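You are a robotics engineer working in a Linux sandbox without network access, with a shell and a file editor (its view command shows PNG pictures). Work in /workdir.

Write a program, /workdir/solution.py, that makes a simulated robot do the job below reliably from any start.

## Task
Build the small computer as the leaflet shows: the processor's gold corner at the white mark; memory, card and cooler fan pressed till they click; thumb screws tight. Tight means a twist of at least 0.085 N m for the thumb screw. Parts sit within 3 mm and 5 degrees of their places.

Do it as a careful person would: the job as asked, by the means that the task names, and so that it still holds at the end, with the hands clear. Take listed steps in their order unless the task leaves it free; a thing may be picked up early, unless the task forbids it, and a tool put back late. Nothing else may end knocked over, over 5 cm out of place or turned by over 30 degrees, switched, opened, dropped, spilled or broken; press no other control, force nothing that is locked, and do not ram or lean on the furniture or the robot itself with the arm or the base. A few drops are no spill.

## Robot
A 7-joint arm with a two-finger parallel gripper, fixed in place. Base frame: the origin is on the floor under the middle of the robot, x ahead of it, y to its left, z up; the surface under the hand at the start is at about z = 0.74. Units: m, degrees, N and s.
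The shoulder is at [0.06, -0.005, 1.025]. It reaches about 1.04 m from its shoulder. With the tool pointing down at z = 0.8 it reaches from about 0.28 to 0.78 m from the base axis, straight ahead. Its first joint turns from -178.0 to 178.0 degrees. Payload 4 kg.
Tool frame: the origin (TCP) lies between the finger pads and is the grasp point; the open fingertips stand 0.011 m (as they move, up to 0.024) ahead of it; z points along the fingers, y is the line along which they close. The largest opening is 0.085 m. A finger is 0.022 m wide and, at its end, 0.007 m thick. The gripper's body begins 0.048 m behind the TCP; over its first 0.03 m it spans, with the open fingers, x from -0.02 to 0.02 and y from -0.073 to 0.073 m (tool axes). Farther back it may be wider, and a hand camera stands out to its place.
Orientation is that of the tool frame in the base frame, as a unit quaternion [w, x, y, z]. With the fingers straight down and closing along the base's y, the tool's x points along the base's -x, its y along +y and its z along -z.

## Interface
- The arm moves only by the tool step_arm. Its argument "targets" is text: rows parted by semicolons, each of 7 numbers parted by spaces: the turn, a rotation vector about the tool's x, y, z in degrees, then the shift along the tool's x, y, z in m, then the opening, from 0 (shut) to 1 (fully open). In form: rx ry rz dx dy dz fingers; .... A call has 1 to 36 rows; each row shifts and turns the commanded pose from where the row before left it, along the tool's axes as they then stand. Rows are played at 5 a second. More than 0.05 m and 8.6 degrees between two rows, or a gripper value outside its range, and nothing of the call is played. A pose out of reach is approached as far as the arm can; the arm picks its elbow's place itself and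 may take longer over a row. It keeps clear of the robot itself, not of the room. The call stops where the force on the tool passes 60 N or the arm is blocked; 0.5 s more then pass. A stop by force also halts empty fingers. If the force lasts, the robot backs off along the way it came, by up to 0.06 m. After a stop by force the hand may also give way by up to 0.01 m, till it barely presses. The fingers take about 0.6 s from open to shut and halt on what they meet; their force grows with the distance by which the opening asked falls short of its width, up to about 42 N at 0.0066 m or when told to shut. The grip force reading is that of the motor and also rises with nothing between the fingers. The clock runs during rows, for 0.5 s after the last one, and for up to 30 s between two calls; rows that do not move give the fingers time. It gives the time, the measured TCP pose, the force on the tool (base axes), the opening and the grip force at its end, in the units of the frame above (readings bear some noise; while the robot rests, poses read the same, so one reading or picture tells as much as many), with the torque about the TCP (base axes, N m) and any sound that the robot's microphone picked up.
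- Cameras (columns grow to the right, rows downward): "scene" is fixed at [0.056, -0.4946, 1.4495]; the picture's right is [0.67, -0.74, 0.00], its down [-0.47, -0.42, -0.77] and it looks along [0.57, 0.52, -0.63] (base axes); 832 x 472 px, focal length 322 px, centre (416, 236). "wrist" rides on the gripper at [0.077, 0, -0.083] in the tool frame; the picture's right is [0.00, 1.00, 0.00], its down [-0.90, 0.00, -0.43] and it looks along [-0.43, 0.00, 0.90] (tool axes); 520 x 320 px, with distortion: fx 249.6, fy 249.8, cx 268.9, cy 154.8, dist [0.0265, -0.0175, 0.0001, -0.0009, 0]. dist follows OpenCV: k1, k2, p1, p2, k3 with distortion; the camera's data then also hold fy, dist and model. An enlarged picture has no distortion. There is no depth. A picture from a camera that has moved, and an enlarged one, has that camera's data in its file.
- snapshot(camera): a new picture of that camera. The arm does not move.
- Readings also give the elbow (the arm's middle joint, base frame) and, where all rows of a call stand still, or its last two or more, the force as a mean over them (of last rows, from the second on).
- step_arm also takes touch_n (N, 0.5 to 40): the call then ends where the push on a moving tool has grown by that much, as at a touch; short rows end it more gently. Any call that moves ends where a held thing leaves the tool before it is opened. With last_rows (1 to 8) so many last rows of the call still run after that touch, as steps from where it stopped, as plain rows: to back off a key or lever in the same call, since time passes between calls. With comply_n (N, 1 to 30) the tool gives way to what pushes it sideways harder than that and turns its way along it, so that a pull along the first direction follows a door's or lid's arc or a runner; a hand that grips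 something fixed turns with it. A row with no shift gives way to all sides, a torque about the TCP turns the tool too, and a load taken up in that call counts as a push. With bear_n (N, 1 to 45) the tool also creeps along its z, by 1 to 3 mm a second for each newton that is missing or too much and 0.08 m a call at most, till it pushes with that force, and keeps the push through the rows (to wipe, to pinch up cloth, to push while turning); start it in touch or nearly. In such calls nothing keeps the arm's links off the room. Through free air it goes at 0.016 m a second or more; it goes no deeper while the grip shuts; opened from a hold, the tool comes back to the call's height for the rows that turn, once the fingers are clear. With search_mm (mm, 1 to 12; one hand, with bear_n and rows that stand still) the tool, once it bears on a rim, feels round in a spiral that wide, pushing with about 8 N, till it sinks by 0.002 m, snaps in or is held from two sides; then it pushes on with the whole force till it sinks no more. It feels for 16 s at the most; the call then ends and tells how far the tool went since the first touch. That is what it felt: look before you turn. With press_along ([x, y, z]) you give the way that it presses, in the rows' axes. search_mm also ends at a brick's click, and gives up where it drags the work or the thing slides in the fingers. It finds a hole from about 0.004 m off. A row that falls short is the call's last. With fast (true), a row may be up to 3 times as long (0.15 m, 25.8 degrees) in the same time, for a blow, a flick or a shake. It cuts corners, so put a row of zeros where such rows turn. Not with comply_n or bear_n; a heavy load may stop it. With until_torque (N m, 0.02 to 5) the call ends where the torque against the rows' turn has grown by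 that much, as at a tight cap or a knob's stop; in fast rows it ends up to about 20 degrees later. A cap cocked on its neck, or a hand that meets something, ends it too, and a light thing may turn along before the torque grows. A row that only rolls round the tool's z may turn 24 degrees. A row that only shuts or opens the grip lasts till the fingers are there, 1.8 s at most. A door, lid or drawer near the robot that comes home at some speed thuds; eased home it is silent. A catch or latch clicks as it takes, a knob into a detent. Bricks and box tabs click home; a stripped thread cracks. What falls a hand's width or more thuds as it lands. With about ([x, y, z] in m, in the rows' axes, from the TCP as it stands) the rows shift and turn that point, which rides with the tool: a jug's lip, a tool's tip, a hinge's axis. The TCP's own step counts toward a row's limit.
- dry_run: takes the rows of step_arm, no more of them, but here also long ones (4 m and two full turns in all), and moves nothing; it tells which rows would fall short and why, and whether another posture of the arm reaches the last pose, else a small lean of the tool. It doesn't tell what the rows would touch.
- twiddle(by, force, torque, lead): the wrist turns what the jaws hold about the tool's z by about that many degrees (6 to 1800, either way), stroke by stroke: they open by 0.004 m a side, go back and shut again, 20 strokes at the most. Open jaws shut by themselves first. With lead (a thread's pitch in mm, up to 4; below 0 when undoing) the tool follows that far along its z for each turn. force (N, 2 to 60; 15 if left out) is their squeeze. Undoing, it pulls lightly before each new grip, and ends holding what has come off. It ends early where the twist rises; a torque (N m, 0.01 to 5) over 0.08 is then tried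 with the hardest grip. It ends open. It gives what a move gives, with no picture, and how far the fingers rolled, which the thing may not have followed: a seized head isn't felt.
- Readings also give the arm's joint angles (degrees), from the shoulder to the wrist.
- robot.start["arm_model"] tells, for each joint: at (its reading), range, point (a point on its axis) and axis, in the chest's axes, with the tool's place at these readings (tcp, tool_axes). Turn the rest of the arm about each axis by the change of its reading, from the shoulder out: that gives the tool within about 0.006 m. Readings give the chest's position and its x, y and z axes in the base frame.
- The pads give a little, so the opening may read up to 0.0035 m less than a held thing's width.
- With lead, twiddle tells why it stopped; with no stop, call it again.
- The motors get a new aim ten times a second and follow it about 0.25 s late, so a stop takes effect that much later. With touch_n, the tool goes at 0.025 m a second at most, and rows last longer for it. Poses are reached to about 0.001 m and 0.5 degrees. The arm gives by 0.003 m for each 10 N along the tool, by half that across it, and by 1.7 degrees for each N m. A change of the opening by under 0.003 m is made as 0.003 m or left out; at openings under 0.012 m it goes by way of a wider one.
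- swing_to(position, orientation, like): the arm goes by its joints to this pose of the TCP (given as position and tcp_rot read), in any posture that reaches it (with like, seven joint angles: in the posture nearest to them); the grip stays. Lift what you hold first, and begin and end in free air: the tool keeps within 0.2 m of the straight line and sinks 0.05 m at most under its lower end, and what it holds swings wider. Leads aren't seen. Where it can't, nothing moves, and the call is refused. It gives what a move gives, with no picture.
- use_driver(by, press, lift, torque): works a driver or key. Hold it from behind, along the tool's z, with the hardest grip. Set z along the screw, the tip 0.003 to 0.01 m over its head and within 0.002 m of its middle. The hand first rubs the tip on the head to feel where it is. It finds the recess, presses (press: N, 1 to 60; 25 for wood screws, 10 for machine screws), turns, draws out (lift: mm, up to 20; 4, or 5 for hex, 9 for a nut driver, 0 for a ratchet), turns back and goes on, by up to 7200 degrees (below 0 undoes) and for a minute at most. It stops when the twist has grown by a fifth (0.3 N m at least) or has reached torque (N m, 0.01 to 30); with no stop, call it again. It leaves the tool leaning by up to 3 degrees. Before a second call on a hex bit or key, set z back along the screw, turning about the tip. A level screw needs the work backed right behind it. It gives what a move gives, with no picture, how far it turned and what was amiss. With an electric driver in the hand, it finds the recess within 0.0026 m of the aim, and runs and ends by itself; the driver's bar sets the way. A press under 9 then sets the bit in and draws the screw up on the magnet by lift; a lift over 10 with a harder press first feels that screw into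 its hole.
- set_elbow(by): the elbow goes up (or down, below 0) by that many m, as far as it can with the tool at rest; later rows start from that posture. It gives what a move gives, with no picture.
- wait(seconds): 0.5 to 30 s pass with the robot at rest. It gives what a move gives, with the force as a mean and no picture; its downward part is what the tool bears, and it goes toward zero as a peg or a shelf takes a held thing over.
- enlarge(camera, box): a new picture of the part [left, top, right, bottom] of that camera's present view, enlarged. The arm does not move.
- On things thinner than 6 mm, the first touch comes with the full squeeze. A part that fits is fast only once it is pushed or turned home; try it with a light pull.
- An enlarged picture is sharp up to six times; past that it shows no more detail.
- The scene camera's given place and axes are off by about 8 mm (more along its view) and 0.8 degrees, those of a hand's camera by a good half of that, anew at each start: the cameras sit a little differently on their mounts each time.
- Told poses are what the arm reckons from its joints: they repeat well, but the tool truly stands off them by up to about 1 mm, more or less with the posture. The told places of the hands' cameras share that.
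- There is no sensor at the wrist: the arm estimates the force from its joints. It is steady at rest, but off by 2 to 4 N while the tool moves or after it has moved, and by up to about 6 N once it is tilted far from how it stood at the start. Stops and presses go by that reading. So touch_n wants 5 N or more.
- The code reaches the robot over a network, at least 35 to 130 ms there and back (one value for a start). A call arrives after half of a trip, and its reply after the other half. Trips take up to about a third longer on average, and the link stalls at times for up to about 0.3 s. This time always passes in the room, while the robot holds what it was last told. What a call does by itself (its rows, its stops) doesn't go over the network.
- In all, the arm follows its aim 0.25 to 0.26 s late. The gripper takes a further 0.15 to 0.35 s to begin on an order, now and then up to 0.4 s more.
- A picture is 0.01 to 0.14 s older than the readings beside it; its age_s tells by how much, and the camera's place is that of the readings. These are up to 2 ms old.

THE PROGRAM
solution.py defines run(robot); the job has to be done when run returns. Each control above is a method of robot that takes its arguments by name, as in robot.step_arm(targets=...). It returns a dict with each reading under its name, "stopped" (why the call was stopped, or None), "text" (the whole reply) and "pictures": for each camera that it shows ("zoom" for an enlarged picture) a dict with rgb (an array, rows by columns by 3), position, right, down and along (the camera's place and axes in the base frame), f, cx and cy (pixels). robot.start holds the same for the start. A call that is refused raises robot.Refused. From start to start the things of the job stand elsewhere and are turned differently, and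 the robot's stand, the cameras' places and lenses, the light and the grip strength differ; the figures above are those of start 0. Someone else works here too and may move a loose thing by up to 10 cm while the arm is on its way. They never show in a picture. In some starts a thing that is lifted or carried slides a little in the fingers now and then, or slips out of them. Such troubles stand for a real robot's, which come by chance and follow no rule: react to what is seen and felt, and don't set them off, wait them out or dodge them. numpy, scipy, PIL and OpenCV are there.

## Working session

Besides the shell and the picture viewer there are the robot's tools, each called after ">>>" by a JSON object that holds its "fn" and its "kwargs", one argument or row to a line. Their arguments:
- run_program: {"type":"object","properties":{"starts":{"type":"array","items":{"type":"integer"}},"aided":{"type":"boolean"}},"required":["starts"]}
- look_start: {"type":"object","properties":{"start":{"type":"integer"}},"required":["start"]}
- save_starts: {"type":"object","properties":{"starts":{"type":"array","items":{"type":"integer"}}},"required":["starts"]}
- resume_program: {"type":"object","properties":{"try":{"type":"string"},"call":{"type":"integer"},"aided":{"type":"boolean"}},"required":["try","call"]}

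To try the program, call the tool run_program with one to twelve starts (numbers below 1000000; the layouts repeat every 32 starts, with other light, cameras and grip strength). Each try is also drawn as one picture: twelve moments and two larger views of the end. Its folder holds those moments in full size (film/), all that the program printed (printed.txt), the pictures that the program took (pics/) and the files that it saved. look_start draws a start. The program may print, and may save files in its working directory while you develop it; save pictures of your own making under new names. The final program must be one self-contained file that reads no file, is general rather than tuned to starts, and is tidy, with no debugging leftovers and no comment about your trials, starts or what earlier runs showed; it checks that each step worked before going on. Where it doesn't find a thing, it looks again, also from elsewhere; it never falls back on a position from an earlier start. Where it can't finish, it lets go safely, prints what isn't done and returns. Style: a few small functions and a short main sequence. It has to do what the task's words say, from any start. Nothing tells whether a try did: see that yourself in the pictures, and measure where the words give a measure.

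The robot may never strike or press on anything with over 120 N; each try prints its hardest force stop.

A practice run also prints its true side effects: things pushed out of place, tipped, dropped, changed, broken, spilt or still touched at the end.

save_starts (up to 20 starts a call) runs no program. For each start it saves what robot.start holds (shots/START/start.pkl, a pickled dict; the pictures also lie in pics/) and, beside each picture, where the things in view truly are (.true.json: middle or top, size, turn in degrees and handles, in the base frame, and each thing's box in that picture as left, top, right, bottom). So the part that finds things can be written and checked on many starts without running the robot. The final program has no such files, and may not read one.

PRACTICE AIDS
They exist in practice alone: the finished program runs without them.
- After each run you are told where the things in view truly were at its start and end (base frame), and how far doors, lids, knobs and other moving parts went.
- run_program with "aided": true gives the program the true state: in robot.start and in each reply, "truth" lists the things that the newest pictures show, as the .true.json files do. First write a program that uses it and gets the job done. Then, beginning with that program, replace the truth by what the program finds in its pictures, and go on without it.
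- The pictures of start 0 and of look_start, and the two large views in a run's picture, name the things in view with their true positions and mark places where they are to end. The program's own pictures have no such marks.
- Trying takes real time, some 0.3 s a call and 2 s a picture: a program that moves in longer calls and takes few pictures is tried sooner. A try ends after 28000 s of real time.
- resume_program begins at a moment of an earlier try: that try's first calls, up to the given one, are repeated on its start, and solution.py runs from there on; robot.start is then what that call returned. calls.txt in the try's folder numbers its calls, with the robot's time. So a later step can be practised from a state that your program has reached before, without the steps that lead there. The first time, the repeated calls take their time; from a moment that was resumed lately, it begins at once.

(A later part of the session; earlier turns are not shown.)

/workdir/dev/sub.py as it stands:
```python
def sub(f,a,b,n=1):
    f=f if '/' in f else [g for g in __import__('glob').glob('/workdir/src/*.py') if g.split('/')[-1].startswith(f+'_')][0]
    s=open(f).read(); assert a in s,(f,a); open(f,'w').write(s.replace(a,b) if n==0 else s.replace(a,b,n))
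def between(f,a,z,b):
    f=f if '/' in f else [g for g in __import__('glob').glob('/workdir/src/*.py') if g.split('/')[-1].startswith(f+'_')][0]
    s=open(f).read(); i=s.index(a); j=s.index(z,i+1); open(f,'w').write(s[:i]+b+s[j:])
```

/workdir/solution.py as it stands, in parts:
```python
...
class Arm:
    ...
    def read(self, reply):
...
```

```bash
cd /workdir && grep -n "around) < 0\.\|def strict_match\|def is_off_centre\|def is_shifted" src/*.py && wc -l src/*.py solution.py && cat build.sh
```

```text
src/c_vision.py:201:def strict_match(pictures, solids, pose, around=()):
src/f_bench.py:32:    def is_shifted(self, picture, pose):
src/i_steps.py:64:def is_off_centre(bench, lot, pose):
src/i_steps.py:329:    if not step.fastening and (unseated or strict_match(pictures, solids, pose, around) < 0.3):
   122 src/a_base.py
   194 src/b_models.py
   230 src/c_vision.py
    95 src/d_detect.py
   199 src/e_motion.py
   209 src/f_bench.py
   297 src/g_lost.py
   265 src/h_plan.py
   458 src/i_steps.py
  2053 solution.py
  4122 total
#!/bin/bash
# build.sh final | build.sh '{cfg}' [experiment.py]
cd /workdir; cat src/[a-z]_*.py > solution.py
if [ "$1" != final ]; then echo "CFG = ${1:-dict()}" >> solution.py; cat dev/wrap.py $2 >> solution.py; else sed -i '/#D$/d' solution.py; fi
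python -c "import ast;ast.parse(open('solution.py').read())"
```

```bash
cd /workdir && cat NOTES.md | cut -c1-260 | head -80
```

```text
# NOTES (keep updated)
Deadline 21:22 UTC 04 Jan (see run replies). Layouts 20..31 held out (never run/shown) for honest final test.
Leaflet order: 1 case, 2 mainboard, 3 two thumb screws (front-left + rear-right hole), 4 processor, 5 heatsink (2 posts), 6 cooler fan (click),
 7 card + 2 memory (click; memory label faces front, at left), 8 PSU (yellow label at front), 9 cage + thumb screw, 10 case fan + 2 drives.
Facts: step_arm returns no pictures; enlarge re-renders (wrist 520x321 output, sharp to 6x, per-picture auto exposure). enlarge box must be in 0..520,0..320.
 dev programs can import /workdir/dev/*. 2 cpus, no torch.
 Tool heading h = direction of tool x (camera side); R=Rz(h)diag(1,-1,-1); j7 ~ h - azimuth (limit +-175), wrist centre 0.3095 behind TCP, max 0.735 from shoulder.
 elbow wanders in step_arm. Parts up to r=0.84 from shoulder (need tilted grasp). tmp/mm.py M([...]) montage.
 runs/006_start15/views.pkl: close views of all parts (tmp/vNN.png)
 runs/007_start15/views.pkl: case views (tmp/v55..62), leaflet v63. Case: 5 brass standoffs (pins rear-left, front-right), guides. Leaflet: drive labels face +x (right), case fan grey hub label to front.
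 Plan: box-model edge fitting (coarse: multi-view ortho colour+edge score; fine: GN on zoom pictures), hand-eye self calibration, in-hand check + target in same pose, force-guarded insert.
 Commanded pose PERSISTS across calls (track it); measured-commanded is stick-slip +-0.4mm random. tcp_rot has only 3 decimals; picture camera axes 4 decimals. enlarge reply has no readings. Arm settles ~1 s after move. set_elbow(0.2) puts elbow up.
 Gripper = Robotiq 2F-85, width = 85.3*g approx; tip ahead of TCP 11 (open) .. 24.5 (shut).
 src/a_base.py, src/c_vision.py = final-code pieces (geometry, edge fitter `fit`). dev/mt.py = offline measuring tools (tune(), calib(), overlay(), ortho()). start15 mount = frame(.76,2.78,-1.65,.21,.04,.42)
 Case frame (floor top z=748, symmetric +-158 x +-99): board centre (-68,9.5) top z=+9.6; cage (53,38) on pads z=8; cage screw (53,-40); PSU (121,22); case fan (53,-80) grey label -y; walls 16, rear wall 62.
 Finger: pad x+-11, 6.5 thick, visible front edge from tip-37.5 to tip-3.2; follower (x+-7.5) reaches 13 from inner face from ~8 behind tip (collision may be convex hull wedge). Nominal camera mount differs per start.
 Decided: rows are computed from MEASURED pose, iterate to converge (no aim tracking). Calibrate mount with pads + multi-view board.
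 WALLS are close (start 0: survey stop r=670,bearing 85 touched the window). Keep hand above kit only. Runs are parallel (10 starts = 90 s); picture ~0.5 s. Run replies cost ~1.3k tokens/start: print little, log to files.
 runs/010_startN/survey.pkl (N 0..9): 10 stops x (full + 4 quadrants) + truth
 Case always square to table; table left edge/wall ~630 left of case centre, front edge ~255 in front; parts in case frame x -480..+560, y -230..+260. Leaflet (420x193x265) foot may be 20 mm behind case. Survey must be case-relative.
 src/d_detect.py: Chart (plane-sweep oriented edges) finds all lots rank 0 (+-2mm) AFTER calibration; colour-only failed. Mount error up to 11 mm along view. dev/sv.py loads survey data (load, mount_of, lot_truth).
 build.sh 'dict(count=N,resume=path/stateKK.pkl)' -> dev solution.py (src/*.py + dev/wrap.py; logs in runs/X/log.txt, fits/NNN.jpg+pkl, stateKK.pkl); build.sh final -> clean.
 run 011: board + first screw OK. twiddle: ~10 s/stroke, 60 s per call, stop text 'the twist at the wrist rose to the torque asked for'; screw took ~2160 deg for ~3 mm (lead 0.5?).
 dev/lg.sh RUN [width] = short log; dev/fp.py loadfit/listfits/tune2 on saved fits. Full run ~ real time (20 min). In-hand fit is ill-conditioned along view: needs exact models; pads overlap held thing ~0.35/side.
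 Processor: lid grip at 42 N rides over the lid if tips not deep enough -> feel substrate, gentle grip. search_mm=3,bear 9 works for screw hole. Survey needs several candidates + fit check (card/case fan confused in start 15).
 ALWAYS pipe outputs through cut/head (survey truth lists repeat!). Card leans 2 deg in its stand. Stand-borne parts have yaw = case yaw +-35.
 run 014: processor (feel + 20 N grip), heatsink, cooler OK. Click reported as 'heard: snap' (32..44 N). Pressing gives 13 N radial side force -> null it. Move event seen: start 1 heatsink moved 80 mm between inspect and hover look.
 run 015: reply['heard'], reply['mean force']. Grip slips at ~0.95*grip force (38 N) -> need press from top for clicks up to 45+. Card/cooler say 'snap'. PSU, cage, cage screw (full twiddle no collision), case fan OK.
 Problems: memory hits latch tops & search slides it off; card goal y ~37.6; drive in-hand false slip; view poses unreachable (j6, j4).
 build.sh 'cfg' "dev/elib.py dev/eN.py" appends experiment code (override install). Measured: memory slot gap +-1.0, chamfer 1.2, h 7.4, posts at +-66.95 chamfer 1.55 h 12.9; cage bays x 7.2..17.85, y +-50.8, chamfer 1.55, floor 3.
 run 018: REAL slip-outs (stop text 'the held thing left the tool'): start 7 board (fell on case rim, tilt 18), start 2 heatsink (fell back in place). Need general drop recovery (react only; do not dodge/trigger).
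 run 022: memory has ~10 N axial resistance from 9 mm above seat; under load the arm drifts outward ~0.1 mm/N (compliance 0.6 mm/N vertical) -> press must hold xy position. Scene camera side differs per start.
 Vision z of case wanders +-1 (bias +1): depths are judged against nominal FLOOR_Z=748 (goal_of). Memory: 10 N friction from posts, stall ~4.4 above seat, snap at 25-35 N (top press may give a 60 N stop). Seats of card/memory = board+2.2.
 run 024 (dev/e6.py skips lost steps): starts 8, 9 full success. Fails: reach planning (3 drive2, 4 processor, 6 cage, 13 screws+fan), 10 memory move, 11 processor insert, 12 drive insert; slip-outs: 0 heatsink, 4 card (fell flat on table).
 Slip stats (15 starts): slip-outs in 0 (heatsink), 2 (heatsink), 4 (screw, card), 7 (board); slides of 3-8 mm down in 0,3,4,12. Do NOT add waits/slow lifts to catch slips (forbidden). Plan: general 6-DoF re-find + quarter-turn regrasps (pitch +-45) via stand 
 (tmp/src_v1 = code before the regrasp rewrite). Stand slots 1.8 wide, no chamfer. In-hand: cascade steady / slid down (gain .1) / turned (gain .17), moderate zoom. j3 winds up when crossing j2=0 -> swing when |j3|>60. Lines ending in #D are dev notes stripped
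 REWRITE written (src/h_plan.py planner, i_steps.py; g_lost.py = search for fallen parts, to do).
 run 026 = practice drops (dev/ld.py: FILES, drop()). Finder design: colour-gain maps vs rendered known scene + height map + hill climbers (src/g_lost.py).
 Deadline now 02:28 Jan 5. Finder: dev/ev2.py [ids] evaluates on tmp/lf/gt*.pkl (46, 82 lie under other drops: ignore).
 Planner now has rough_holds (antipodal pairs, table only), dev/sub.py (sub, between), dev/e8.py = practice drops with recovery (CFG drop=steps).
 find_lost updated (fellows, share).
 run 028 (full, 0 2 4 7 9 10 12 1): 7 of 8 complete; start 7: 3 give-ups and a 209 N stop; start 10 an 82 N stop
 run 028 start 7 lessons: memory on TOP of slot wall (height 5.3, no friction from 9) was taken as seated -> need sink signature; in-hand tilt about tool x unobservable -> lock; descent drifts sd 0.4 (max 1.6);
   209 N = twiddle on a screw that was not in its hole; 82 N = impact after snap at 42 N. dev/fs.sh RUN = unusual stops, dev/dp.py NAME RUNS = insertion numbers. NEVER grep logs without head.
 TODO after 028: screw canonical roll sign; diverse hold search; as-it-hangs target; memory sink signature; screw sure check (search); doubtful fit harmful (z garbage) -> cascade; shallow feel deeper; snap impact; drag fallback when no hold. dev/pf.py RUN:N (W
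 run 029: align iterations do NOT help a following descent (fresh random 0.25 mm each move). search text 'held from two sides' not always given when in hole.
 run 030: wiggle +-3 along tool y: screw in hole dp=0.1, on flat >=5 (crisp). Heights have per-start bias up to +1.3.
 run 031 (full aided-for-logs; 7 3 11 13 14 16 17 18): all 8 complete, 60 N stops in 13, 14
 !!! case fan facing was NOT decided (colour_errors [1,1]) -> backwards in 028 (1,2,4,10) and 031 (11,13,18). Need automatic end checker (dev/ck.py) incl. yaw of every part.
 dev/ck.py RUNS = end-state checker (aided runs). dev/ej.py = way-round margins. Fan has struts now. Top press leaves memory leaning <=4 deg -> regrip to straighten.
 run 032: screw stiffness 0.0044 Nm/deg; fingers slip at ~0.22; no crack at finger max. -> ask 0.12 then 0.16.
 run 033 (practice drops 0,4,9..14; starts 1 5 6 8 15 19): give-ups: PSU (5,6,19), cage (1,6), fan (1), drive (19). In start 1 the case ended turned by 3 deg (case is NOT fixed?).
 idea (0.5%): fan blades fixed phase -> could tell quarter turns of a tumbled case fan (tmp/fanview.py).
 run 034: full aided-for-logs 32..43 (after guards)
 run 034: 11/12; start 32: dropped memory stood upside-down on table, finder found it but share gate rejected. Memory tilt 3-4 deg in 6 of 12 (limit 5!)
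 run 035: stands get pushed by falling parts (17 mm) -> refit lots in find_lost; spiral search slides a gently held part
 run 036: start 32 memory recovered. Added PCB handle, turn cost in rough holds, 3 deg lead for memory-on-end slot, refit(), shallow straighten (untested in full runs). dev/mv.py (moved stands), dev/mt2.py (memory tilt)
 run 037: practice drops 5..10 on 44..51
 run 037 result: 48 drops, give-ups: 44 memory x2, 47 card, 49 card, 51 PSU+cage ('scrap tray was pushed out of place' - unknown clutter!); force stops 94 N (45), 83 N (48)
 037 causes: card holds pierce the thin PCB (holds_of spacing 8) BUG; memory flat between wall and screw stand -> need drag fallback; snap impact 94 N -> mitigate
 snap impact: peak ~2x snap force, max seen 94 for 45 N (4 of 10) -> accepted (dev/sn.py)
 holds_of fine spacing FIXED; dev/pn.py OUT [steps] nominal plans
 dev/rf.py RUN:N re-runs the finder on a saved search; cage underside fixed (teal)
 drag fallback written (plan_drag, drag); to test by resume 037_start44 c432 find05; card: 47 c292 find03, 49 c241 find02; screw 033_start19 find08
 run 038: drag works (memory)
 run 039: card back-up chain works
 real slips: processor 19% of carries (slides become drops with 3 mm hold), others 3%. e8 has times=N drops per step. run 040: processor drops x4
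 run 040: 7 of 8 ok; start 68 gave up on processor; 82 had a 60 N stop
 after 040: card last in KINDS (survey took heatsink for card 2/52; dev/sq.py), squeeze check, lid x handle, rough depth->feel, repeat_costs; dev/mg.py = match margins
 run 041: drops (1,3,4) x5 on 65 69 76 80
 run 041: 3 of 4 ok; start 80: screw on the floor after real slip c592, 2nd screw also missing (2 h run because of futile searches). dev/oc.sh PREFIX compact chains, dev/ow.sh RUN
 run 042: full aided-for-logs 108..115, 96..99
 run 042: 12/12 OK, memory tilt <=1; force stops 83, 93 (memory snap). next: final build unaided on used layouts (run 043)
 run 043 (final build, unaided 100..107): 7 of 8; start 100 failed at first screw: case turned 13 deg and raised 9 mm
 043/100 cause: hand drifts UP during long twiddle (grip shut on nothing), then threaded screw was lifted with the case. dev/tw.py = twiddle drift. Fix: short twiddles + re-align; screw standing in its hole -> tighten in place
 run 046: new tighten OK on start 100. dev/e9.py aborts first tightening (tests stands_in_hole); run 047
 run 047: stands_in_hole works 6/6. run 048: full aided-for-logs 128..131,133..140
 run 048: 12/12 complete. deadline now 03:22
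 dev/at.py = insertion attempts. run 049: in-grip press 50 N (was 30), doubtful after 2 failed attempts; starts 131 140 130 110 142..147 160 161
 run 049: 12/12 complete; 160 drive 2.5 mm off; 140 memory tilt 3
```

```bash
cd /workdir && python - <<'E'
exec(open('/workdir/dev/sub.py').read())
sub('i','around) < 0.3)','around) < 0.25)')
E
./build.sh final; grep -n "note(\|_L\[\|CFG\|#D\|open(" solution.py; sed -n 1,560p solution.py
```

```text
"""Builds the small computer in the order of its leaflet.

Every part is described by a few coloured prisms. Parts are found, and measured
on the table, in the hand and in their places, by fitting those prisms to
pictures of the hand camera. Lengths are in mm, angles in degrees, and a pose
is a 4 x 4 matrix.
"""
from collections import namedtuple
from contextlib import suppress
from functools import lru_cache
from itertools import product

import cv2
import numpy as np
from scipy.optimize import least_squares
from scipy.spatial.distance import cdist
from scipy.spatial.transform import Rotation

TABLE_Z, FLOOR_Z = 740.0, 748.0
SHOULDER = np.array([60.0, 0.0, 1025.0])


# ---------------------------------------------------------------- geometry

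def frame(x=0.0, y=0.0, z=0.0, rx=0.0, ry=0.0, rz=0.0):
    """The pose with this shift and this rotation vector."""
    pose = np.eye(4)
    pose[:3, :3] = Rotation.from_rotvec([rx, ry, rz], degrees=True).as_matrix()
    pose[:3, 3] = x, y, z
    return pose


def offsets(pose):
    """The six numbers from which frame() makes this pose."""
    return np.r_[pose[:3, 3], Rotation.from_matrix(pose[:3, :3]).as_rotvec(degrees=True)]


inv = np.linalg.inv
norm = np.linalg.norm


def moved(pose, points):
    return np.asarray(points) @ pose[:3, :3].T + pose[:3, 3]


def wrapped(angle):
    return (angle + 180.0) % 360.0 - 180.0


def yaw_of(pose):
    return np.degrees(np.arctan2(pose[1, 0], pose[0, 0]))


def bearing(point):
    return np.degrees(np.arctan2(point[..., 1] - SHOULDER[1], point[..., 0] - SHOULDER[0]))


def raised(pose, height):
    return frame(z=height) @ pose


Solid = namedtuple("Solid", "normals limits starts ends colour")


def prism(corners, z0, z1, colour):
    """An upright solid on a convex, counter-clockwise outline."""
    corners = np.array(corners, float)
    sides = np.roll(corners, -1, 0) - corners
    out = np.c_[sides[:, 1], -sides[:, 0]] / norm(sides, axis=1)[:, None]
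    low, high = (np.c_[corners, np.full(len(corners), z)] for z in (z0, z1))
    return Solid(normals=np.r_[np.c_[out, np.zeros(len(out))], [[0, 0, 1], [0, 0, -1]]],
                 limits=np.r_[(out * corners).sum(1), z1, -z0],
                 starts=np.r_[high, low, low],
                 ends=np.r_[np.roll(high, -1, 0), np.roll(low, -1, 0), high],
                 colour=np.array(colour, float))


def box(x0, x1, y0, y1, z0, z1, colour):
    (x0, x1), (y0, y1) = sorted((x0, x1)), sorted((y0, y1))
    return prism([(x0, y0), (x1, y0), (x1, y1), (x0, y1)], z0, z1, colour)


def disc(x, y, radius, z0, z1, colour, sides=20):
    turn = np.arange(sides) * 2 * np.pi / sides
    return prism(np.c_[x + radius * np.cos(turn), y + radius * np.sin(turn)], z0, z1, colour)


def placed(solids, pose):
    """The solids, carried to the pose."""
    return [Solid(normals, solid.limits + normals @ pose[:3, 3], moved(pose, solid.starts), moved(pose, solid.ends),
                  solid.colour) for solid in solids for normals in [solid.normals @ pose[:3, :3].T]]


def corners(solids, pose=np.eye(4)):
    return moved(pose, np.concatenate([solid.starts for solid in solids]))


def extent(solids, pose=np.eye(4)):
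    """The low and the high corner of the box round the solids."""
    points = corners(solids, pose)
    return np.array([points.min(0), points.max(0)])


def middle_of(solids):
    return extent(solids).mean(0)


def footprint(solids, pose):
    return cv2.convexHull(corners(solids, pose)[:, :2].astype(np.float32))


def edge_points(solids, spacing=4.0):
    starts, ends = corners(solids), np.concatenate([solid.ends for solid in solids])
    return np.concatenate([np.linspace(a, b, 2 + int(min(norm(b - a) / spacing, 100))) for a, b in zip(starts, ends)])


def distance(points, solids):
    """Roughly how far the nearest of a set of points lies outside the solids; for several sets, for each."""
    columns = np.ascontiguousarray(np.swapaxes(points, -1, -2))
    return np.min([(solid.normals @ columns - solid.limits[:, None]).max(-2).min(-1) for solid in solids], 0, initial=np.inf)


# ---------------------------------------------------------------- the parts

TABLE = np.array([160.0, 165.0, 155.0])
GREEN, LEAF, MINT, TEAL = (52, 82, 52), (80, 132, 88), (82, 158, 108), (120, 139, 137)
BLUE, AZURE, PURPLE, RED, PINK = (55, 76, 130), (58, 97, 165), (145, 100, 143), (182, 62, 53), (148, 86, 77)
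YELLOW, GOLD, BRASS, BRONZE = (245, 205, 70), (200, 175, 100), (205, 165, 65), (105, 85, 48)
BLACK, DARK, SHADED, STEEL, GREY = (50, 48, 45), (94, 93, 92), (135, 130, 120), (160, 150, 135), (165, 166, 164)
SLATE, SILVER, CREAM, WHITE, GLARE = (140, 143, 146), (200, 197, 190), (205, 192, 168), (232, 227, 217), (400, 390, 370)
BOTH = (-1, 1)
SIDEWAYS = frame(rx=90) @ frame(ry=90)


def guides(x, y, a, b, along_a, along_b, height, colour):
    """Four angles, 3 thick, round the corners of a rectangle with half sides a and b."""
    return [solid for i in BOTH for j in BOTH for solid in (
        box(x + i * a, x + i * (a + 3), y + j * (b + 3), y + j * (b - along_b), 0, height, colour),
        box(x + i * a, x + i * (a - along_a), y + j * b, y + j * (b + 3), 0, height, colour))]


def funnel(pose, inner, outer, length, height, chamfer, colour):
    """Two walls along the pose's x, bevelled towards the gap between them."""
    shape = [(inner, 0), (outer, 0), (outer, height), (inner + chamfer, height), (inner, height - chamfer)]
    return [solid for turn in (0, 180)
            for solid in placed([prism(shape, -length, length, colour)], pose @ frame(rz=turn) @ SIDEWAYS)]


def slot(pose, length, post_height, colour):
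    return [*funnel(pose, 1, 3.65, length, 7.4, 1.2, colour),
            *funnel(pose @ frame(rz=90), length, length + 3.6, 3.65, post_height, 1.55, CREAM)]


SCREW_HOLES = ((-145, -67.5), (9, 53.5), (53, -40))
CASE_PINS = ((10, -68.5), (-145, 86.5))
CASE = [
    box(-158, 158, -99, 99, -2.7, 0, GREY), box(-158, 158, 96, 99, 0, 62, GREY), box(-158, 158, -99, -96, 0, 16, GREY),
    *(box(side * 155, side * 158, -99, 99, 0, 16, GREY) for side in BOTH),
    *(disc(x, y, 5, 0, 8, BRASS, 6) for x, y in SCREW_HOLES + CASE_PINS),
    *(disc(x, y, 2.1, 0, 8.02, BLACK, 6) for x, y in SCREW_HOLES),
    *(disc(x, y, 2, 0, 12.6, BRASS, 10) for x, y in CASE_PINS),
    disc(-68, 9.5, 6, 0, 8, BLACK), *(box(33, 73, y, y + 8, 0, 8, GREY) for y in (-6, 74)),
    *guides(53, 38, 21.6, 54.6, 11, 11, 15.5, GREY), *guides(121, 22, 28.6, 70.6, 12, 12, 10.5, GREY),
    *guides(53, -80, 30.6, 8.1, 8, 8.1, 24, BLACK)]

BOARD = [
    box(-85, 85, -85, 85, -1.6, 0, GREEN), prism([(-17.1, -13.1), (-0.8, -13.1), (-17.1, 3.3)], 0, 0.02, WHITE),
    *(disc(x, y, radius, 0, z, colour) for x, y in ((-77, 77), (77, 44), (-77, -77), (78, -78))
      for radius, z, colour in ((5.1, 0.02, GOLD), (2.5, 0.04, DARK))),
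    *(box(x0, x1, 65, 84, 0, z, colour) for x0, x1, z, colour in (
        (-49, -33, 26, STEEL), (-30, -14, 16, STEEL), (-10, 22, 13, BLUE), (26, 42, 26, STEEL), (47, 60, 22, PINK))),
    *(disc(x, y, 3.2, 0, 7.5, WHITE, 12) for x, y in (
        *((-14 + 9 * k, 55) for k in range(6)), (-44, 46), (-44, 29), (-44, 20), (62, -12), (62, -21))),
    *(box(-50.05 + 3.73 * k, -48.35 + 3.73 * k, -20, 4, 0, 20, BLACK) for k in range(7)),
    box(-9, 37, -5, 41, 0, 2.9, BLACK), box(-2.9, 30.9, 1.1, 34.9, 0, 3, BRONZE), box(8.8, 19.2, 10.8, 25.2, 0, 3.1, BLACK),
    *(disc(x, 18, 2, 0, 18.4, STEEL, 10) for x in (-20, 48)), box(72.2, 81.8, -25.6, 17.6, 0, 11, CREAM),
    *slot(frame(6, -38), 66.95, 12.9, BLUE), *slot(frame(6, -60), 66.95, 12.9, BLUE), *slot(frame(-68, 36, rz=90), 22.6, 8.9, CREAM)]

SCREW = [disc(0, 0, 6.95, 18.1, 30, RED), disc(0, 0, 4.5, 7.9, 18.1, RED), disc(0, 0, 2.05, 1, 7.9, STEEL, 10)]
PROCESSOR = [box(-18.9, 18.9, -18.8, 18.8, 0, 1.2, GREEN), box(-16.75, 16.75, -9.05, 9.05, 0, 1.8, CREAM),
             box(-14.8, 14.8, -15.3, 15.3, 0, 4.2, CREAM), prism([(-14.1, -14.45), (-3, -14.45), (-14.1, -3.3)], 0, 4.22, YELLOW),
             box(-17, 17, -17, 17, -0.02, 1, BRONZE), box(-5.2, 5.2, -7.2, 7.2, -0.04, 1, BLACK)]
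HEATSINK = [box(-27, 27, -27, 27, 0, 4, DARK), box(-40.7, 40.7, -6.9, 6.9, 0, 2.8, SILVER),
            *(box(-27, 27, 6.5 * k - 1.05, 6.5 * k + 1.05, 0, 28, SILVER) for k in range(-4, 5)),
            *(disc(side * 34, 0, 2.8, 0, 2.82, DARK) for side in BOTH),
            *(disc(side * 20, side * 20, 1.9, 20, 31.6, CREAM, 10) for side in BOTH)]
COOLER = [box(-25, 25, -25, 25, 0, 15, BLACK), disc(0, 0, 9.2, 0, 15.2, MINT)]
CARD = [box(-0.75, 0.75, -44, 44, 8, 48, LEAF), box(0, 0.77, -26, 18, 35.7, 43.8, WHITE),
        box(-0.75, 0.75, -24, 20, 0, 9, LEAF), box(-0.77, 0.77, -23.3, 19.2, 0.1, 4.2, GOLD),
        box(0, 13, 24, 44, 12, 27, STEEL), box(0, 5, -38, -16, 12, 29.8, BLACK), box(0, 2.9, 2, 16, 14, 23.8, BLACK)]
MEMORY = [box(-66.6, 66.6, -0.68, 0.68, 0, 30, GREEN), box(-62.1, 62.1, -2.5, 2.5, 9, 31, AZURE),
          box(-56, -10, -2.52, 0, 13, 27.3, WHITE), box(-64.6, 64.6, -0.7, 0.7, 0.2, 3.4, GOLD)]
POWER = [box(-27.9, 27.9, -69.9, 69.9, 0, 42, SILVER), box(-22, 22, -62.2, -30.1, 0, 42.02, YELLOW),
         box(-22, 22, -24.2, 16.1, 0, 42.02, WHITE), *(box(-20, 20, 26.1 + 6 * k, 29.1 + 6 * k, 0, 42.02, BLACK) for k in range(7))]
CAGE = [box(-20.9, 20.9, -53.9, 53.9, 0, 2, TEAL), box(-20.9, 20.9, -53.9, 53.9, 1, 3, BLACK),
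        box(-9, 9, -87.3, -53, 0, 2, TEAL), disc(0, -78, 2.8, -0.02, 2.02, GREY),
        *funnel(frame(), 50.8, 54.1, 17.9, 46, 1.55, TEAL),
        *(wall for x in (-12.5, 12.5) for wall in funnel(frame(x, rz=90), 5.35, 8.55, 54.05, 46, 1.55, TEAL)),
        *(box(side * 21, side * 21.1, 12 * k - 42.1, 12 * k - 37.1, 13.8, 35.9, BLACK) for side in BOTH for k in range(7))]
DRIVE = [box(-4.63, 4.63, -49.8, 49.8, 0.3, 70, BLACK), box(0, 4.65, -48.2, 48.2, 2, 69.3, GREY),
         box(0, 4.67, -35, 35, 8, 50, WHITE), box(0, 4.67, -35, 35, 50, 63.5, PURPLE),
         box(-3.3, -1, -49.82, 0, 16, 50, GOLD)]
FAN = placed([box(-30, 30, -30, 30, -7.5, 7.5, WHITE), disc(0, 0, 28, -7.52, 7.52, SHADED),
              *(strut for side in BOTH for strut in placed([box(-28, 28, -1.5, 1.5, -7.53, 0, WHITE)], frame(rz=45 * side))),
              disc(0, 0, 12, -7.54, 7.54, WHITE), disc(0, 0, 11, 0, 7.56, SLATE)], frame(z=30, rx=90))
LEAFLET = placed([box(-210, 210, 0, 3, 0, 297, GLARE)], frame(y=-96, z=2, rx=-27))
LEAFLET_SPACE = placed([prism([(-100, 0), (97, 0), (42, 270)], -212, 212, WHITE)], SIDEWAYS)
TABLE_TOP = [box(-620, 700, -250, 500, -40, -8, TABLE)]
SURROUNDINGS = [box(-900, -600, -600, 900, -8, 900, WHITE), box(690, 900, -250, 900, -8, 300, WHITE)]

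# The fingers may close on a handle, a box, across the named axes, reaching down its sides by one of the depths.
Handle = namedtuple("Handle", "bounds across depths")
# A part lies on the table turned by one of its sides. On its stand it waits in the seats, whose slots also take it
# in other poses. Which way round it is shows best from the heading called front.
Kind = namedtuple("Kind", "solids handles sides symmetry stand seats slots front", defaults=(1, [], [frame()], [], None))
UP, OVER = [frame()], [frame(ry=180)]
ON_X, ON_Y = ([frame(ry=90 * side) for side in BOTH], [frame(rx=90 * side) for side in BOTH])
KINDS = {
    "mainboard": Kind(BOARD, [Handle((-50, -26, -20, 4, 0, 20), "xy", (16, 11))], UP, 1,
                      [box(-62, 62, -62, 62, 0, 14, DARK)], [frame(z=15.6)], UP),
    "power unit": Kind(POWER, [Handle((-28, 28, -70, 70, 0, 42), "xz", (24, 17))], UP + ON_X + ON_Y + OVER),
    "memory": Kind(MEMORY, [Handle((-62, 62, -2.5, 2.5, 9, 31), "y", (14, 11)), Handle((-62, 62, -0.68, 0.68, 0, 9), "y", (8,)),
                            Handle((-62, 62, -2.5, 2.5, 0, 31), "z", (4.5,))], ON_Y, 1,
                   [box(-55, 55, -30, 30, 0, 13, DARK), *(box(-55, 55, y - 0.9, y + 0.9, 5, 13.02, BLACK) for y in (-16, 16))],
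                   [frame(y=y, z=5) for y in (-16, 16)], UP + [frame(z=70.6, ry=3) @ side @ frame(z=-15.5) for side in ON_X], 90),
    "thumb screw": Kind(SCREW, [Handle((-7, 7, -7, 7, 18, 30), "y", (9, 12.5)), Handle((-7, 7, -7, 7, 0.5, 30), "z", (11,))],
                        [frame(z=7, ry=90), frame(z=7, ry=127.5)] + OVER, 12,
                        [box(-60, 60, -18, 18, 0, 16, DARK)], [frame(x=x, z=8) for x in (-42, 0, 42)], UP),
    "cooler fan": Kind(COOLER, [Handle((-25, 25, -25, 25, 0, 15), "yz", (11,))], UP + OVER + ON_X[:1], 4),
    "processor": Kind(PROCESSOR, [Handle((-14.8, 14.8, -15.4, 15.4, 1.2, 4.2), "y", (2.8,)),
                                  Handle((-14.8, 14.8, -15.4, 15.4, 1.8, 4.2), "x", (2.2,)),
                                  Handle((-18.8, 18.8, -18.8, 18.8, 0, 1.2), "yx", (3.8,))],
                      UP + OVER + [frame(rx=75) @ frame(rz=turn) for turn in range(0, 360, 90)], 1,
                      [box(-25, 25, -25, 25, 0, 3.2, DARK), box(-12, 12, -12, 12, 0, 14, DARK)], [frame(z=14)], UP),
    "cage": Kind(CAGE, [Handle((-21, 21, -54, 54, 0, 46), "xz", (22, 15))], UP + ON_X + ON_Y[:1] + OVER),
    "drive": Kind(DRIVE, [Handle((-4.7, 4.7, -50, 50, 0, 70), "x", (18, 13, 9, 7)), Handle((-4.7, 4.7, -50, 50, 0, 70), "z", (8.5,))],
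                  ON_X + UP + ON_Y, 1, [box(-31, 31, -40, 40, 0, 23, DARK)], [frame(x=x, z=5) for x in (-17, 17)],
                  UP + [frame(z=49.8) @ side @ frame(z=-35) for side in ON_Y], 0),
    "heatsink": Kind(HEATSINK, [Handle((-27, 27, -27, 27, 0, 28), "yxz", (16,))], UP + ON_Y[:1] + OVER, 2),
    "case fan": Kind(FAN, [Handle((-30, 30, -7.5, 7.5, 0, 60), "yxz", (20, 13))], UP + ON_Y + ON_X + OVER, front=90),
    "card": Kind(CARD, [Handle((-0.75, 0.75, -44, 44, 8, 48), "x", (15, 11)), Handle((0.75, 13, 24, 44, 12, 27), "yz", (11, 8)),
                        Handle((-0.75, 0.75, -24, 20, 0, 48), "z", (6,))], ON_X, 1,
                 [box(-14, 14, -25, 35, 0, 12, DARK), box(-0.9, 0.9, -25, 35, 5, 12.02, BLACK)],
                 [frame(y=-0.5, z=4.8, ry=2.2)], [frame(ry=-2.2), frame(ry=-2.2) @ frame(0, 29, 45.2, rx=90)], 0)}

# A part goes to its place on its host. It meets guides at the entry height above that place. Below the seated
# height it only waits for its fastening; for the snug length before that, it goes on only under a push.
Step = namedtuple("Step", "name host place entry seated fastening snug", defaults=(None, 0))
STEPS = [
    Step("mainboard", "case", frame(-67.5, 9.4, 9.6), 8, 2.6),
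    Step("thumb screw", "case", frame(*SCREW_HOLES[0], 1.6), 9, 7.2, "screw"),
    Step("thumb screw", "case", frame(*SCREW_HOLES[1], 1.6), 9, 7.2, "screw"),
    Step("processor", "mainboard", frame(14, 18, 3), 4, 2.6),
    Step("heatsink", "mainboard", frame(14, 18, 7.1), 15, 5),
    Step("cooler fan", "heatsink", frame(0, 0, 28), 6.5, 4, "click"),
    Step("card", "mainboard", frame(-68, 38, 2.2), 7, 3.6, "click"),
    Step("memory", "mainboard", frame(6, -38, 2.2), 11, 6.8, "click", 3.7),
    Step("memory", "mainboard", frame(6, -60, 2.2), 11, 6.8, "click", 3.7),
    Step("power unit", "case", frame(121, 22, 0), 13, 5),
    Step("cage", "case", frame(53, 38, 8), 10, 4),
    Step("thumb screw", "case", frame(*SCREW_HOLES[2], 2), 9, 7.2, "screw"),
    Step("case fan", "case", frame(53, -80, 0), 26, 8),
    Step("drive", "cage", frame(-12.5, 0, 3), 43, 8),
    Step("drive", "cage", frame(12.5, 0, 3), 43, 8)]


def turns_of(name):
    """The turns that leave a part as it was."""
    return [frame(rz=turn) for turn in range(0, 360, 360 // KINDS[name].symmetry)]


def lying(name, side):
    """The part over the origin, turned by the side and lifted by its shift off the plane z = 0."""
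    low, high = extent(KINDS[name].solids, side)
    return frame(*-(low + high)[:2] / 2, side[2, 3] - low[2]) @ side


# ---------------------------------------------------------------- the hand

PAD_EDGE = [(11, -37.5), (11, -3.6), (10.5, -1.8), (9.2, -0.5), (7.4, 0)]
PAD = PAD_EDGE + [(-x, z) for x, z in PAD_EDGE[::-1]]


def fingertip(width):
    """How far ahead of the TCP the fingers end at this opening."""
    return 11 + np.sqrt(57.15 ** 2 - (width / 2 - 5) ** 2) - 43.15


def pads(width):
    pad = placed([prism(PAD, 0, 1.5, BLACK), prism(PAD, 1.5, 6.6, DARK)], frame(0, -width / 2, fingertip(width), rx=90))
    return pad + placed(pad, frame(rz=180))


def pad_points(tools, widths):
    """Points on the ends of the pads, for each of the tool's poses and openings."""
    x, z, y, side = np.array([(*corner, y, side) for corner in PAD + [(0, 0)] for y in (0, 6.6) for side in BOTH]).T
    points = np.stack(np.broadcast_arrays(x, side * (y + widths[:, None] / 2), z + fingertip(widths)[:, None], 1), 1)
    return np.swapaxes(tools[:, :3] @ points, 1, 2)


def gripper(width):
    """The gripper behind its pads, in the tool's frame."""
    y, z = width / 2, fingertip(width)
    backing = [(y + 5, z - 53), (y + 32, z - 53), (y + 30, z - 45), (y + 13, z - 10), (y + 11, z - 5), (y + 5, z - 5)]
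    links = [(5, -95), (64, -95), (max(y + 32.5, 64.5), -60), (y + 32, z - 47), (y + 15, z - 38), (y + 1, z - 38)]
    finger = placed([prism(backing, -8, 8, BLACK), prism(links, -19, 19, BLACK)], SIDEWAYS)
    return [*finger, *placed(finger, frame(rz=180)), disc(0, 0, 46, -330, -78, BLACK, 12)]


def hand(width):
    return pads(width) + gripper(width)


CAMERAS = [box(40, 103, -17, 17, -118, -75, BLACK), box(0, 82, -48, 48, -178, -135, WHITE)]


# ---------------------------------------------------------------- measuring in pictures

def camera_pose(data):
    pose = frame(*1000 * np.array(data["position"]))
    pose[:3, :3] = Rotation.from_matrix(np.c_[data["right"], data["down"], data["along"]]).as_matrix()
    return pose


class Picture:
    """An undistorted picture, with the camera's pose as told and as corrected by its mount."""

    def __init__(self, data, mount, blockers=()):
        self.rgb = data["rgb"].astype(np.float32)
        self.focal, self.centre = data["f"], np.array([data["cx"], data["cy"]]) - 0.5
        self.told = camera_pose(data)
        self.pose, self.blockers = self.told @ mount, list(blockers)

    def pixels(self, points):
        """Where points, given in the camera's frame, appear."""
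        return self.centre + self.focal * points[..., :2] / np.maximum(points[..., 2:], 1.0)

    def rays(self, pixels):
        return np.c_[(pixels - self.centre) / self.focal, np.ones(len(pixels))]

    def inside(self, pixels, margin):
        return ((pixels > margin) & (pixels < np.array(self.rgb.shape[1::-1]) - 1 - margin)).all(-1)


def sampled(image, pixels):
    pixels = pixels.astype(np.float32)
    return cv2.remap(image, pixels[..., 0], pixels[..., 1], cv2.INTER_LINEAR, borderMode=cv2.BORDER_REPLICATE)


def plain_view(camera, radius):
    """An empty picture from this camera pose that just takes in a ball round the origin."""
    return Picture(dict(rgb=np.zeros((400, 400, 3)), f=190 * norm(camera[:3, 3]) / radius, cx=200, cy=200, position=camera[:3, 3] / 1000,
                        right=camera[:3, 0], down=camera[:3, 1], along=camera[:3, 2]), frame())


def shading(normals):
    return 0.7 + 0.3 * normals[..., 2:]


def trace(things, camera, rays):
    """Depth, shaded colour and normal of what each ray meets first among (solids, pose) pairs."""
    depth, colour, normal = np.full(len(rays), np.inf), np.tile(TABLE, (len(rays), 1)), np.zeros((len(rays), 3))
    for solids, pose in things:
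        eye = inv(pose) @ camera
        along = rays @ eye[:3, :3].T
        for solid in solids:
            slope = along @ solid.normals.T + 1e-12
            reach = (solid.limits - solid.normals @ eye[:3, 3]) / slope
            entries = np.where(slope < 0, reach, -np.inf)
            entry = entries.max(1)
            hit = (entry > 0) & (entry < depth) & (entry < np.where(slope > 0, reach, np.inf).min(1))
            depth[hit] = entry[hit]
            normal[hit] = solid.normals[entries[hit].argmax(1)] @ pose[:3, :3].T
            colour[hit] = solid.colour * shading(normal[hit])
    return depth, colour, normal


Outline = namedtuple("Outline", "picture points across contrast")


def outline(picture, solids, pose, around=(), spacing=7.0):
    """Points on the edges that a part shows, with the direction and colour step across each."""
    view = inv(picture.pose) @ pose
    starts, ends = (np.concatenate([getattr(s, end) for s in solids]) for end in ("starts", "ends"))
    span = picture.pixels(moved(view, ends)) - picture.pixels(moved(view, starts))
    length = norm(span, axis=1) + 1e-6
    count = np.minimum(np.diff(np.floor(np.cumsum(np.r_[0, length]) / spacing)), 150).astype(int)
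    edge = np.repeat(np.arange(len(count)), count)
    share = (np.arange(len(edge)) - np.repeat(np.cumsum(count) - count, count) + 0.5) / count[edge]
    points = starts[edge] + (ends - starts)[edge] * share[:, None]
    across = (span[:, ::-1] * [1, -1] / length[:, None])[edge]
    seen = moved(view, points)
    pixels = picture.pixels(seen)
    things = [(solids, pose), *around]
    keep = np.flatnonzero(picture.inside(pixels, 4))
    keep = keep[trace(things + picture.blockers, picture.pose, picture.rays(pixels[keep]))[0] > seen[keep, 2] - 0.2]
    (_, left, facing), (_, right, other) = (
        trace(things, picture.pose, picture.rays(pixels[keep] + side * across[keep])) for side in (-1.2, 1.2))
    step = np.log(right / left)
    shows = (norm(step, axis=1) > 0.1) | (norm(facing - other, axis=1) > 0.7)
    contrast = (right - left) / (norm(right - left, axis=1)[:, None] + 1e-6) * (norm(step, axis=1) > 0.75)[:, None]
    return Outline(picture, points[keep][shows], across[keep][shows], contrast[shows])


def outlines(pictures, solids, pose, around):
    """A part's outlines in those pictures that show it."""
    return [line for line in (outline(picture, solids, pose, around) for picture in pictures) if len(line.points) > 8]


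def projection(line, pose):
    """The function that tells where an outline appears with the part so many offsets from this pose."""
    view = inv(line.picture.pose) @ pose
    return lambda values: line.picture.pixels(moved(view @ frame(*values), line.points))


def edge_strength(step, contrast):
    """How strong a colour step is; where the model foretells its sign, only that sign counts."""
    return np.where(contrast.any(-1), np.maximum((step * contrast).sum(-1), 0), norm(step, axis=-1))


def edge_scores(line, pixels, blur):
    """For each row of candidate pixels, the summed evidence that the outline lies there."""
    image = line.picture.rgb
    smooth = cv2.GaussianBlur(image, (0, 0), blur)
    ahead, behind = (sampled(smooth, pixels + side * blur * line.across) for side in (1, -1))
    strength = edge_strength(ahead - behind, line.contrast.astype(np.float32)) / ((ahead + behind).mean(-1) + 40)
    return (strength / (strength + 0.12)).sum(1)


def edge_gaps(line, pixels, reach):
    """How far across the outline the best edge near each point lies, and how much it counts."""
    steps = np.arange(-np.ceil(2 * reach) - 1.5, np.ceil(2 * reach) + 2)
    smooth = cv2.GaussianBlur(line.picture.rgb, (0, 0), 0.7)
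    path = pixels[:, None] + steps[:, None] * line.across[:, None]
    profile = np.mean([sampled(smooth, path + k * line.across[:, None, ::-1] * [1, -1]) for k in (-1.5, 0, 1.5)], 0)
    strength = edge_strength(np.diff(profile, axis=1), line.contrast[:, None])
    before, middle, after = strength[:, :-2], strength[:, 1:-1], strength[:, 2:]
    gaps = steps[1:-2] + 0.5 + 0.5 * (before - after) / np.minimum(before - 2 * middle + after, -1e-6)
    clear = middle / (profile[:, 1:-2].mean(-1) + 40)
    weight = (middle > before) * (middle >= after) * clear ** 2 / (clear ** 2 + 0.03 ** 2) * np.exp(-(gaps / reach) ** 2)
    best = (np.arange(len(pixels)), weight.argmax(1))
    return np.where(weight[best] > 0, gaps[best], 0), weight[best]


def rates(project, values):
    """The change of projected pixels for each of the values."""
    here = project(values)
    return np.stack([(project(values + 0.01 * unit) - here) / 0.01 for unit in np.eye(len(values))], -1)


def refine(lines, projections, spread, reaches=(3, 2, 1.5, 1.2, 1.2)):
    """Values, with the prior spread given, that bring the outlines onto edges; and the share that matches."""
    values = np.zeros(len(spread))
    for reach in reaches:
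        matrix = np.diag(1 / np.maximum(spread, 1e-4) ** 2)
        pull, weights = -matrix @ values, []
        for line, project in zip(lines, projections):
            gaps, weight = edge_gaps(line, project(values), reach)
            rate = np.einsum("nij,ni->nj", rates(project, values), line.across)
            matrix += rate.T @ (rate * weight[:, None])
            pull += rate.T @ (gaps * weight)
            weights.append(weight)
        values = values + np.linalg.solve(matrix, pull)
    return values, np.mean(np.concatenate(weights))


def search(lines, projections, spread):
    """The values within the spread that score best, by ever finer random sampling."""
    zero, random = np.zeros(len(spread)), np.random.default_rng(0)
    linear = [(project(zero), rates(project, zero)) for project in projections]
    swing = max(np.sqrt(((rate * spread) ** 2).sum((1, 2)).mean()) for _, rate in linear)
    best, scale = zero[None], 1.0
    while scale == 1.0 or scale * swing > 3:
        count = 1500 if scale == 1.0 else 500
        tries = np.r_[best, best[random.integers(len(best), size=count)]
                      + random.uniform(-1, 1, (count, len(spread))) * spread * scale]
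        tries = np.clip(tries, -1.3 * spread, 1.3 * spread)
        scores = 0
        for line, (pixels, rate) in zip(lines, linear):
            few = slice(None, None, 1 + len(pixels) // 300)
            thin = Outline(line.picture, *(part[few] for part in line[1:]))
            scores += few.step * edge_scores(thin, pixels[few] + np.einsum("nij,kj->kni", rate[few], tries),
                                             max(1.0, scale * swing / 10))
        best, scale = tries[np.argsort(-scores)[:12]], scale / 2.5
    return best[0]


def fit(pictures, solids, pose, spread, around=(), pivot=None):
    """The pose of a part near the given one, and the share of its edges that the pictures confirm.

    The spread tells how far off the pose may be along and about the axes of the pivot, by default level ones.
    """
    if pivot is None:
        pivot = frame(*extent(solids, pose).mean(0), rz=yaw_of(pose))
    spread, inner = np.array(spread, float), inv(pivot) @ pose
    solids = placed(solids, inner)
    for stage in ("wide", "narrow", "fine"):
        lines = outlines(pictures, solids, pivot, around)
        if not lines:
            return pose, 0.0
        projections = [projection(line, pivot) for line in lines]
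        if stage == "fine":
            values, match = refine(lines, projections, np.minimum(spread, 1.0))
        else:
            values = search(lines, projections, spread if stage == "wide" else spread / 5)
        pivot = pivot @ frame(*values)
    return pivot @ inner, match


def refit(pictures, solids, pose, around=()):
    """Like fit, for a thing on the table that is about where it was unless the pictures clearly show it pushed away."""
    near = fit(pictures, solids, pose, [2, 2, 1, 0, 0, 0.5], around)
    far = fit(pictures, solids, pose, [30, 30, 0.5, 0, 0, 15], around) if near[1] < 0.48 else near
    return far if far[1] > max(near[1] + 0.1, 0.5) else near


def strict_match(pictures, solids, pose, around=()):
    """The share of a part's edges that match, cut where those across one axis lag behind, as when it has slid along the others."""
    weights, normals = np.zeros(1), np.ones((1, 3))
    for line in outlines(pictures, solids, pose, around):
        project = projection(line, pose)
        weights = np.r_[weights, edge_gaps(line, project(np.zeros(3)), 1.2)[1]]
        normals = np.r_[normals, np.einsum("nij,ni->nj", rates(project, np.zeros(3)), line.across)]
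    share, facing = weights.mean(), (normals / norm(normals, axis=1)[:, None]) ** 2
    return min(share, 1.7 * ((weights @ facing + 4 * share) / (facing.sum(0) + 4)).min())


def calibrate(sightings, mount):
    """Where the camera truly sits on the hand, from (picture, solids, pose, fixed) sightings of one thing and the pads."""
    marks = []
    for picture, solids, pose, fixed in sightings:
        points = outline(picture, solids, pose, spacing=40).points
        marks.append((picture, points, picture.pixels(moved(inv(picture.pose) @ pose, points)), pose if fixed is None else fixed))
    loose = [k for k, sighting in enumerate(sightings) if sighting[3] is None]

    def misses(values):
        camera, shifts = mount @ frame(*values[:6]), values[12:].reshape(-1, 6)
        poses = {k: marks[loose[0]][3] @ frame(*values[6:12]) @ frame(*shift) for k, shift in zip(loose, shifts)}
        errors = [(picture.pixels(moved(inv(picture.told @ camera) @ poses.get(k, pose), points)) - pixels).ravel()
                  * 5 / np.sqrt(len(points)) for k, (picture, points, pixels, pose) in enumerate(marks)]
        level = (marks[loose[0]][3] @ frame(*values[6:12]))[:2, 2] / 0.001
        return np.concatenate([*errors, (shifts / [0.3, 0.3, 0.3, 0.05, 0.05, 0.05]).ravel(), level])

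    return mount @ frame(*least_squares(misses, np.zeros(12 + 6 * len(loose)), loss="soft_l1").x[:6])


# ---------------------------------------------------------------- finding things on the table

CELL, LEVEL = 2.5, 6.0


def tone(rgb):
    """Colours in a scale where hue counts more than brightness."""
    logs = np.log(np.asarray(rgb, np.float32) + 20)
    return logs - 0.5 * logs.mean(-1, keepdims=True)


def pixel_grid(low, high, count):
    return np.stack(np.meshgrid(*np.linspace(low, high, count).T), -1).reshape(-1, 2)
```

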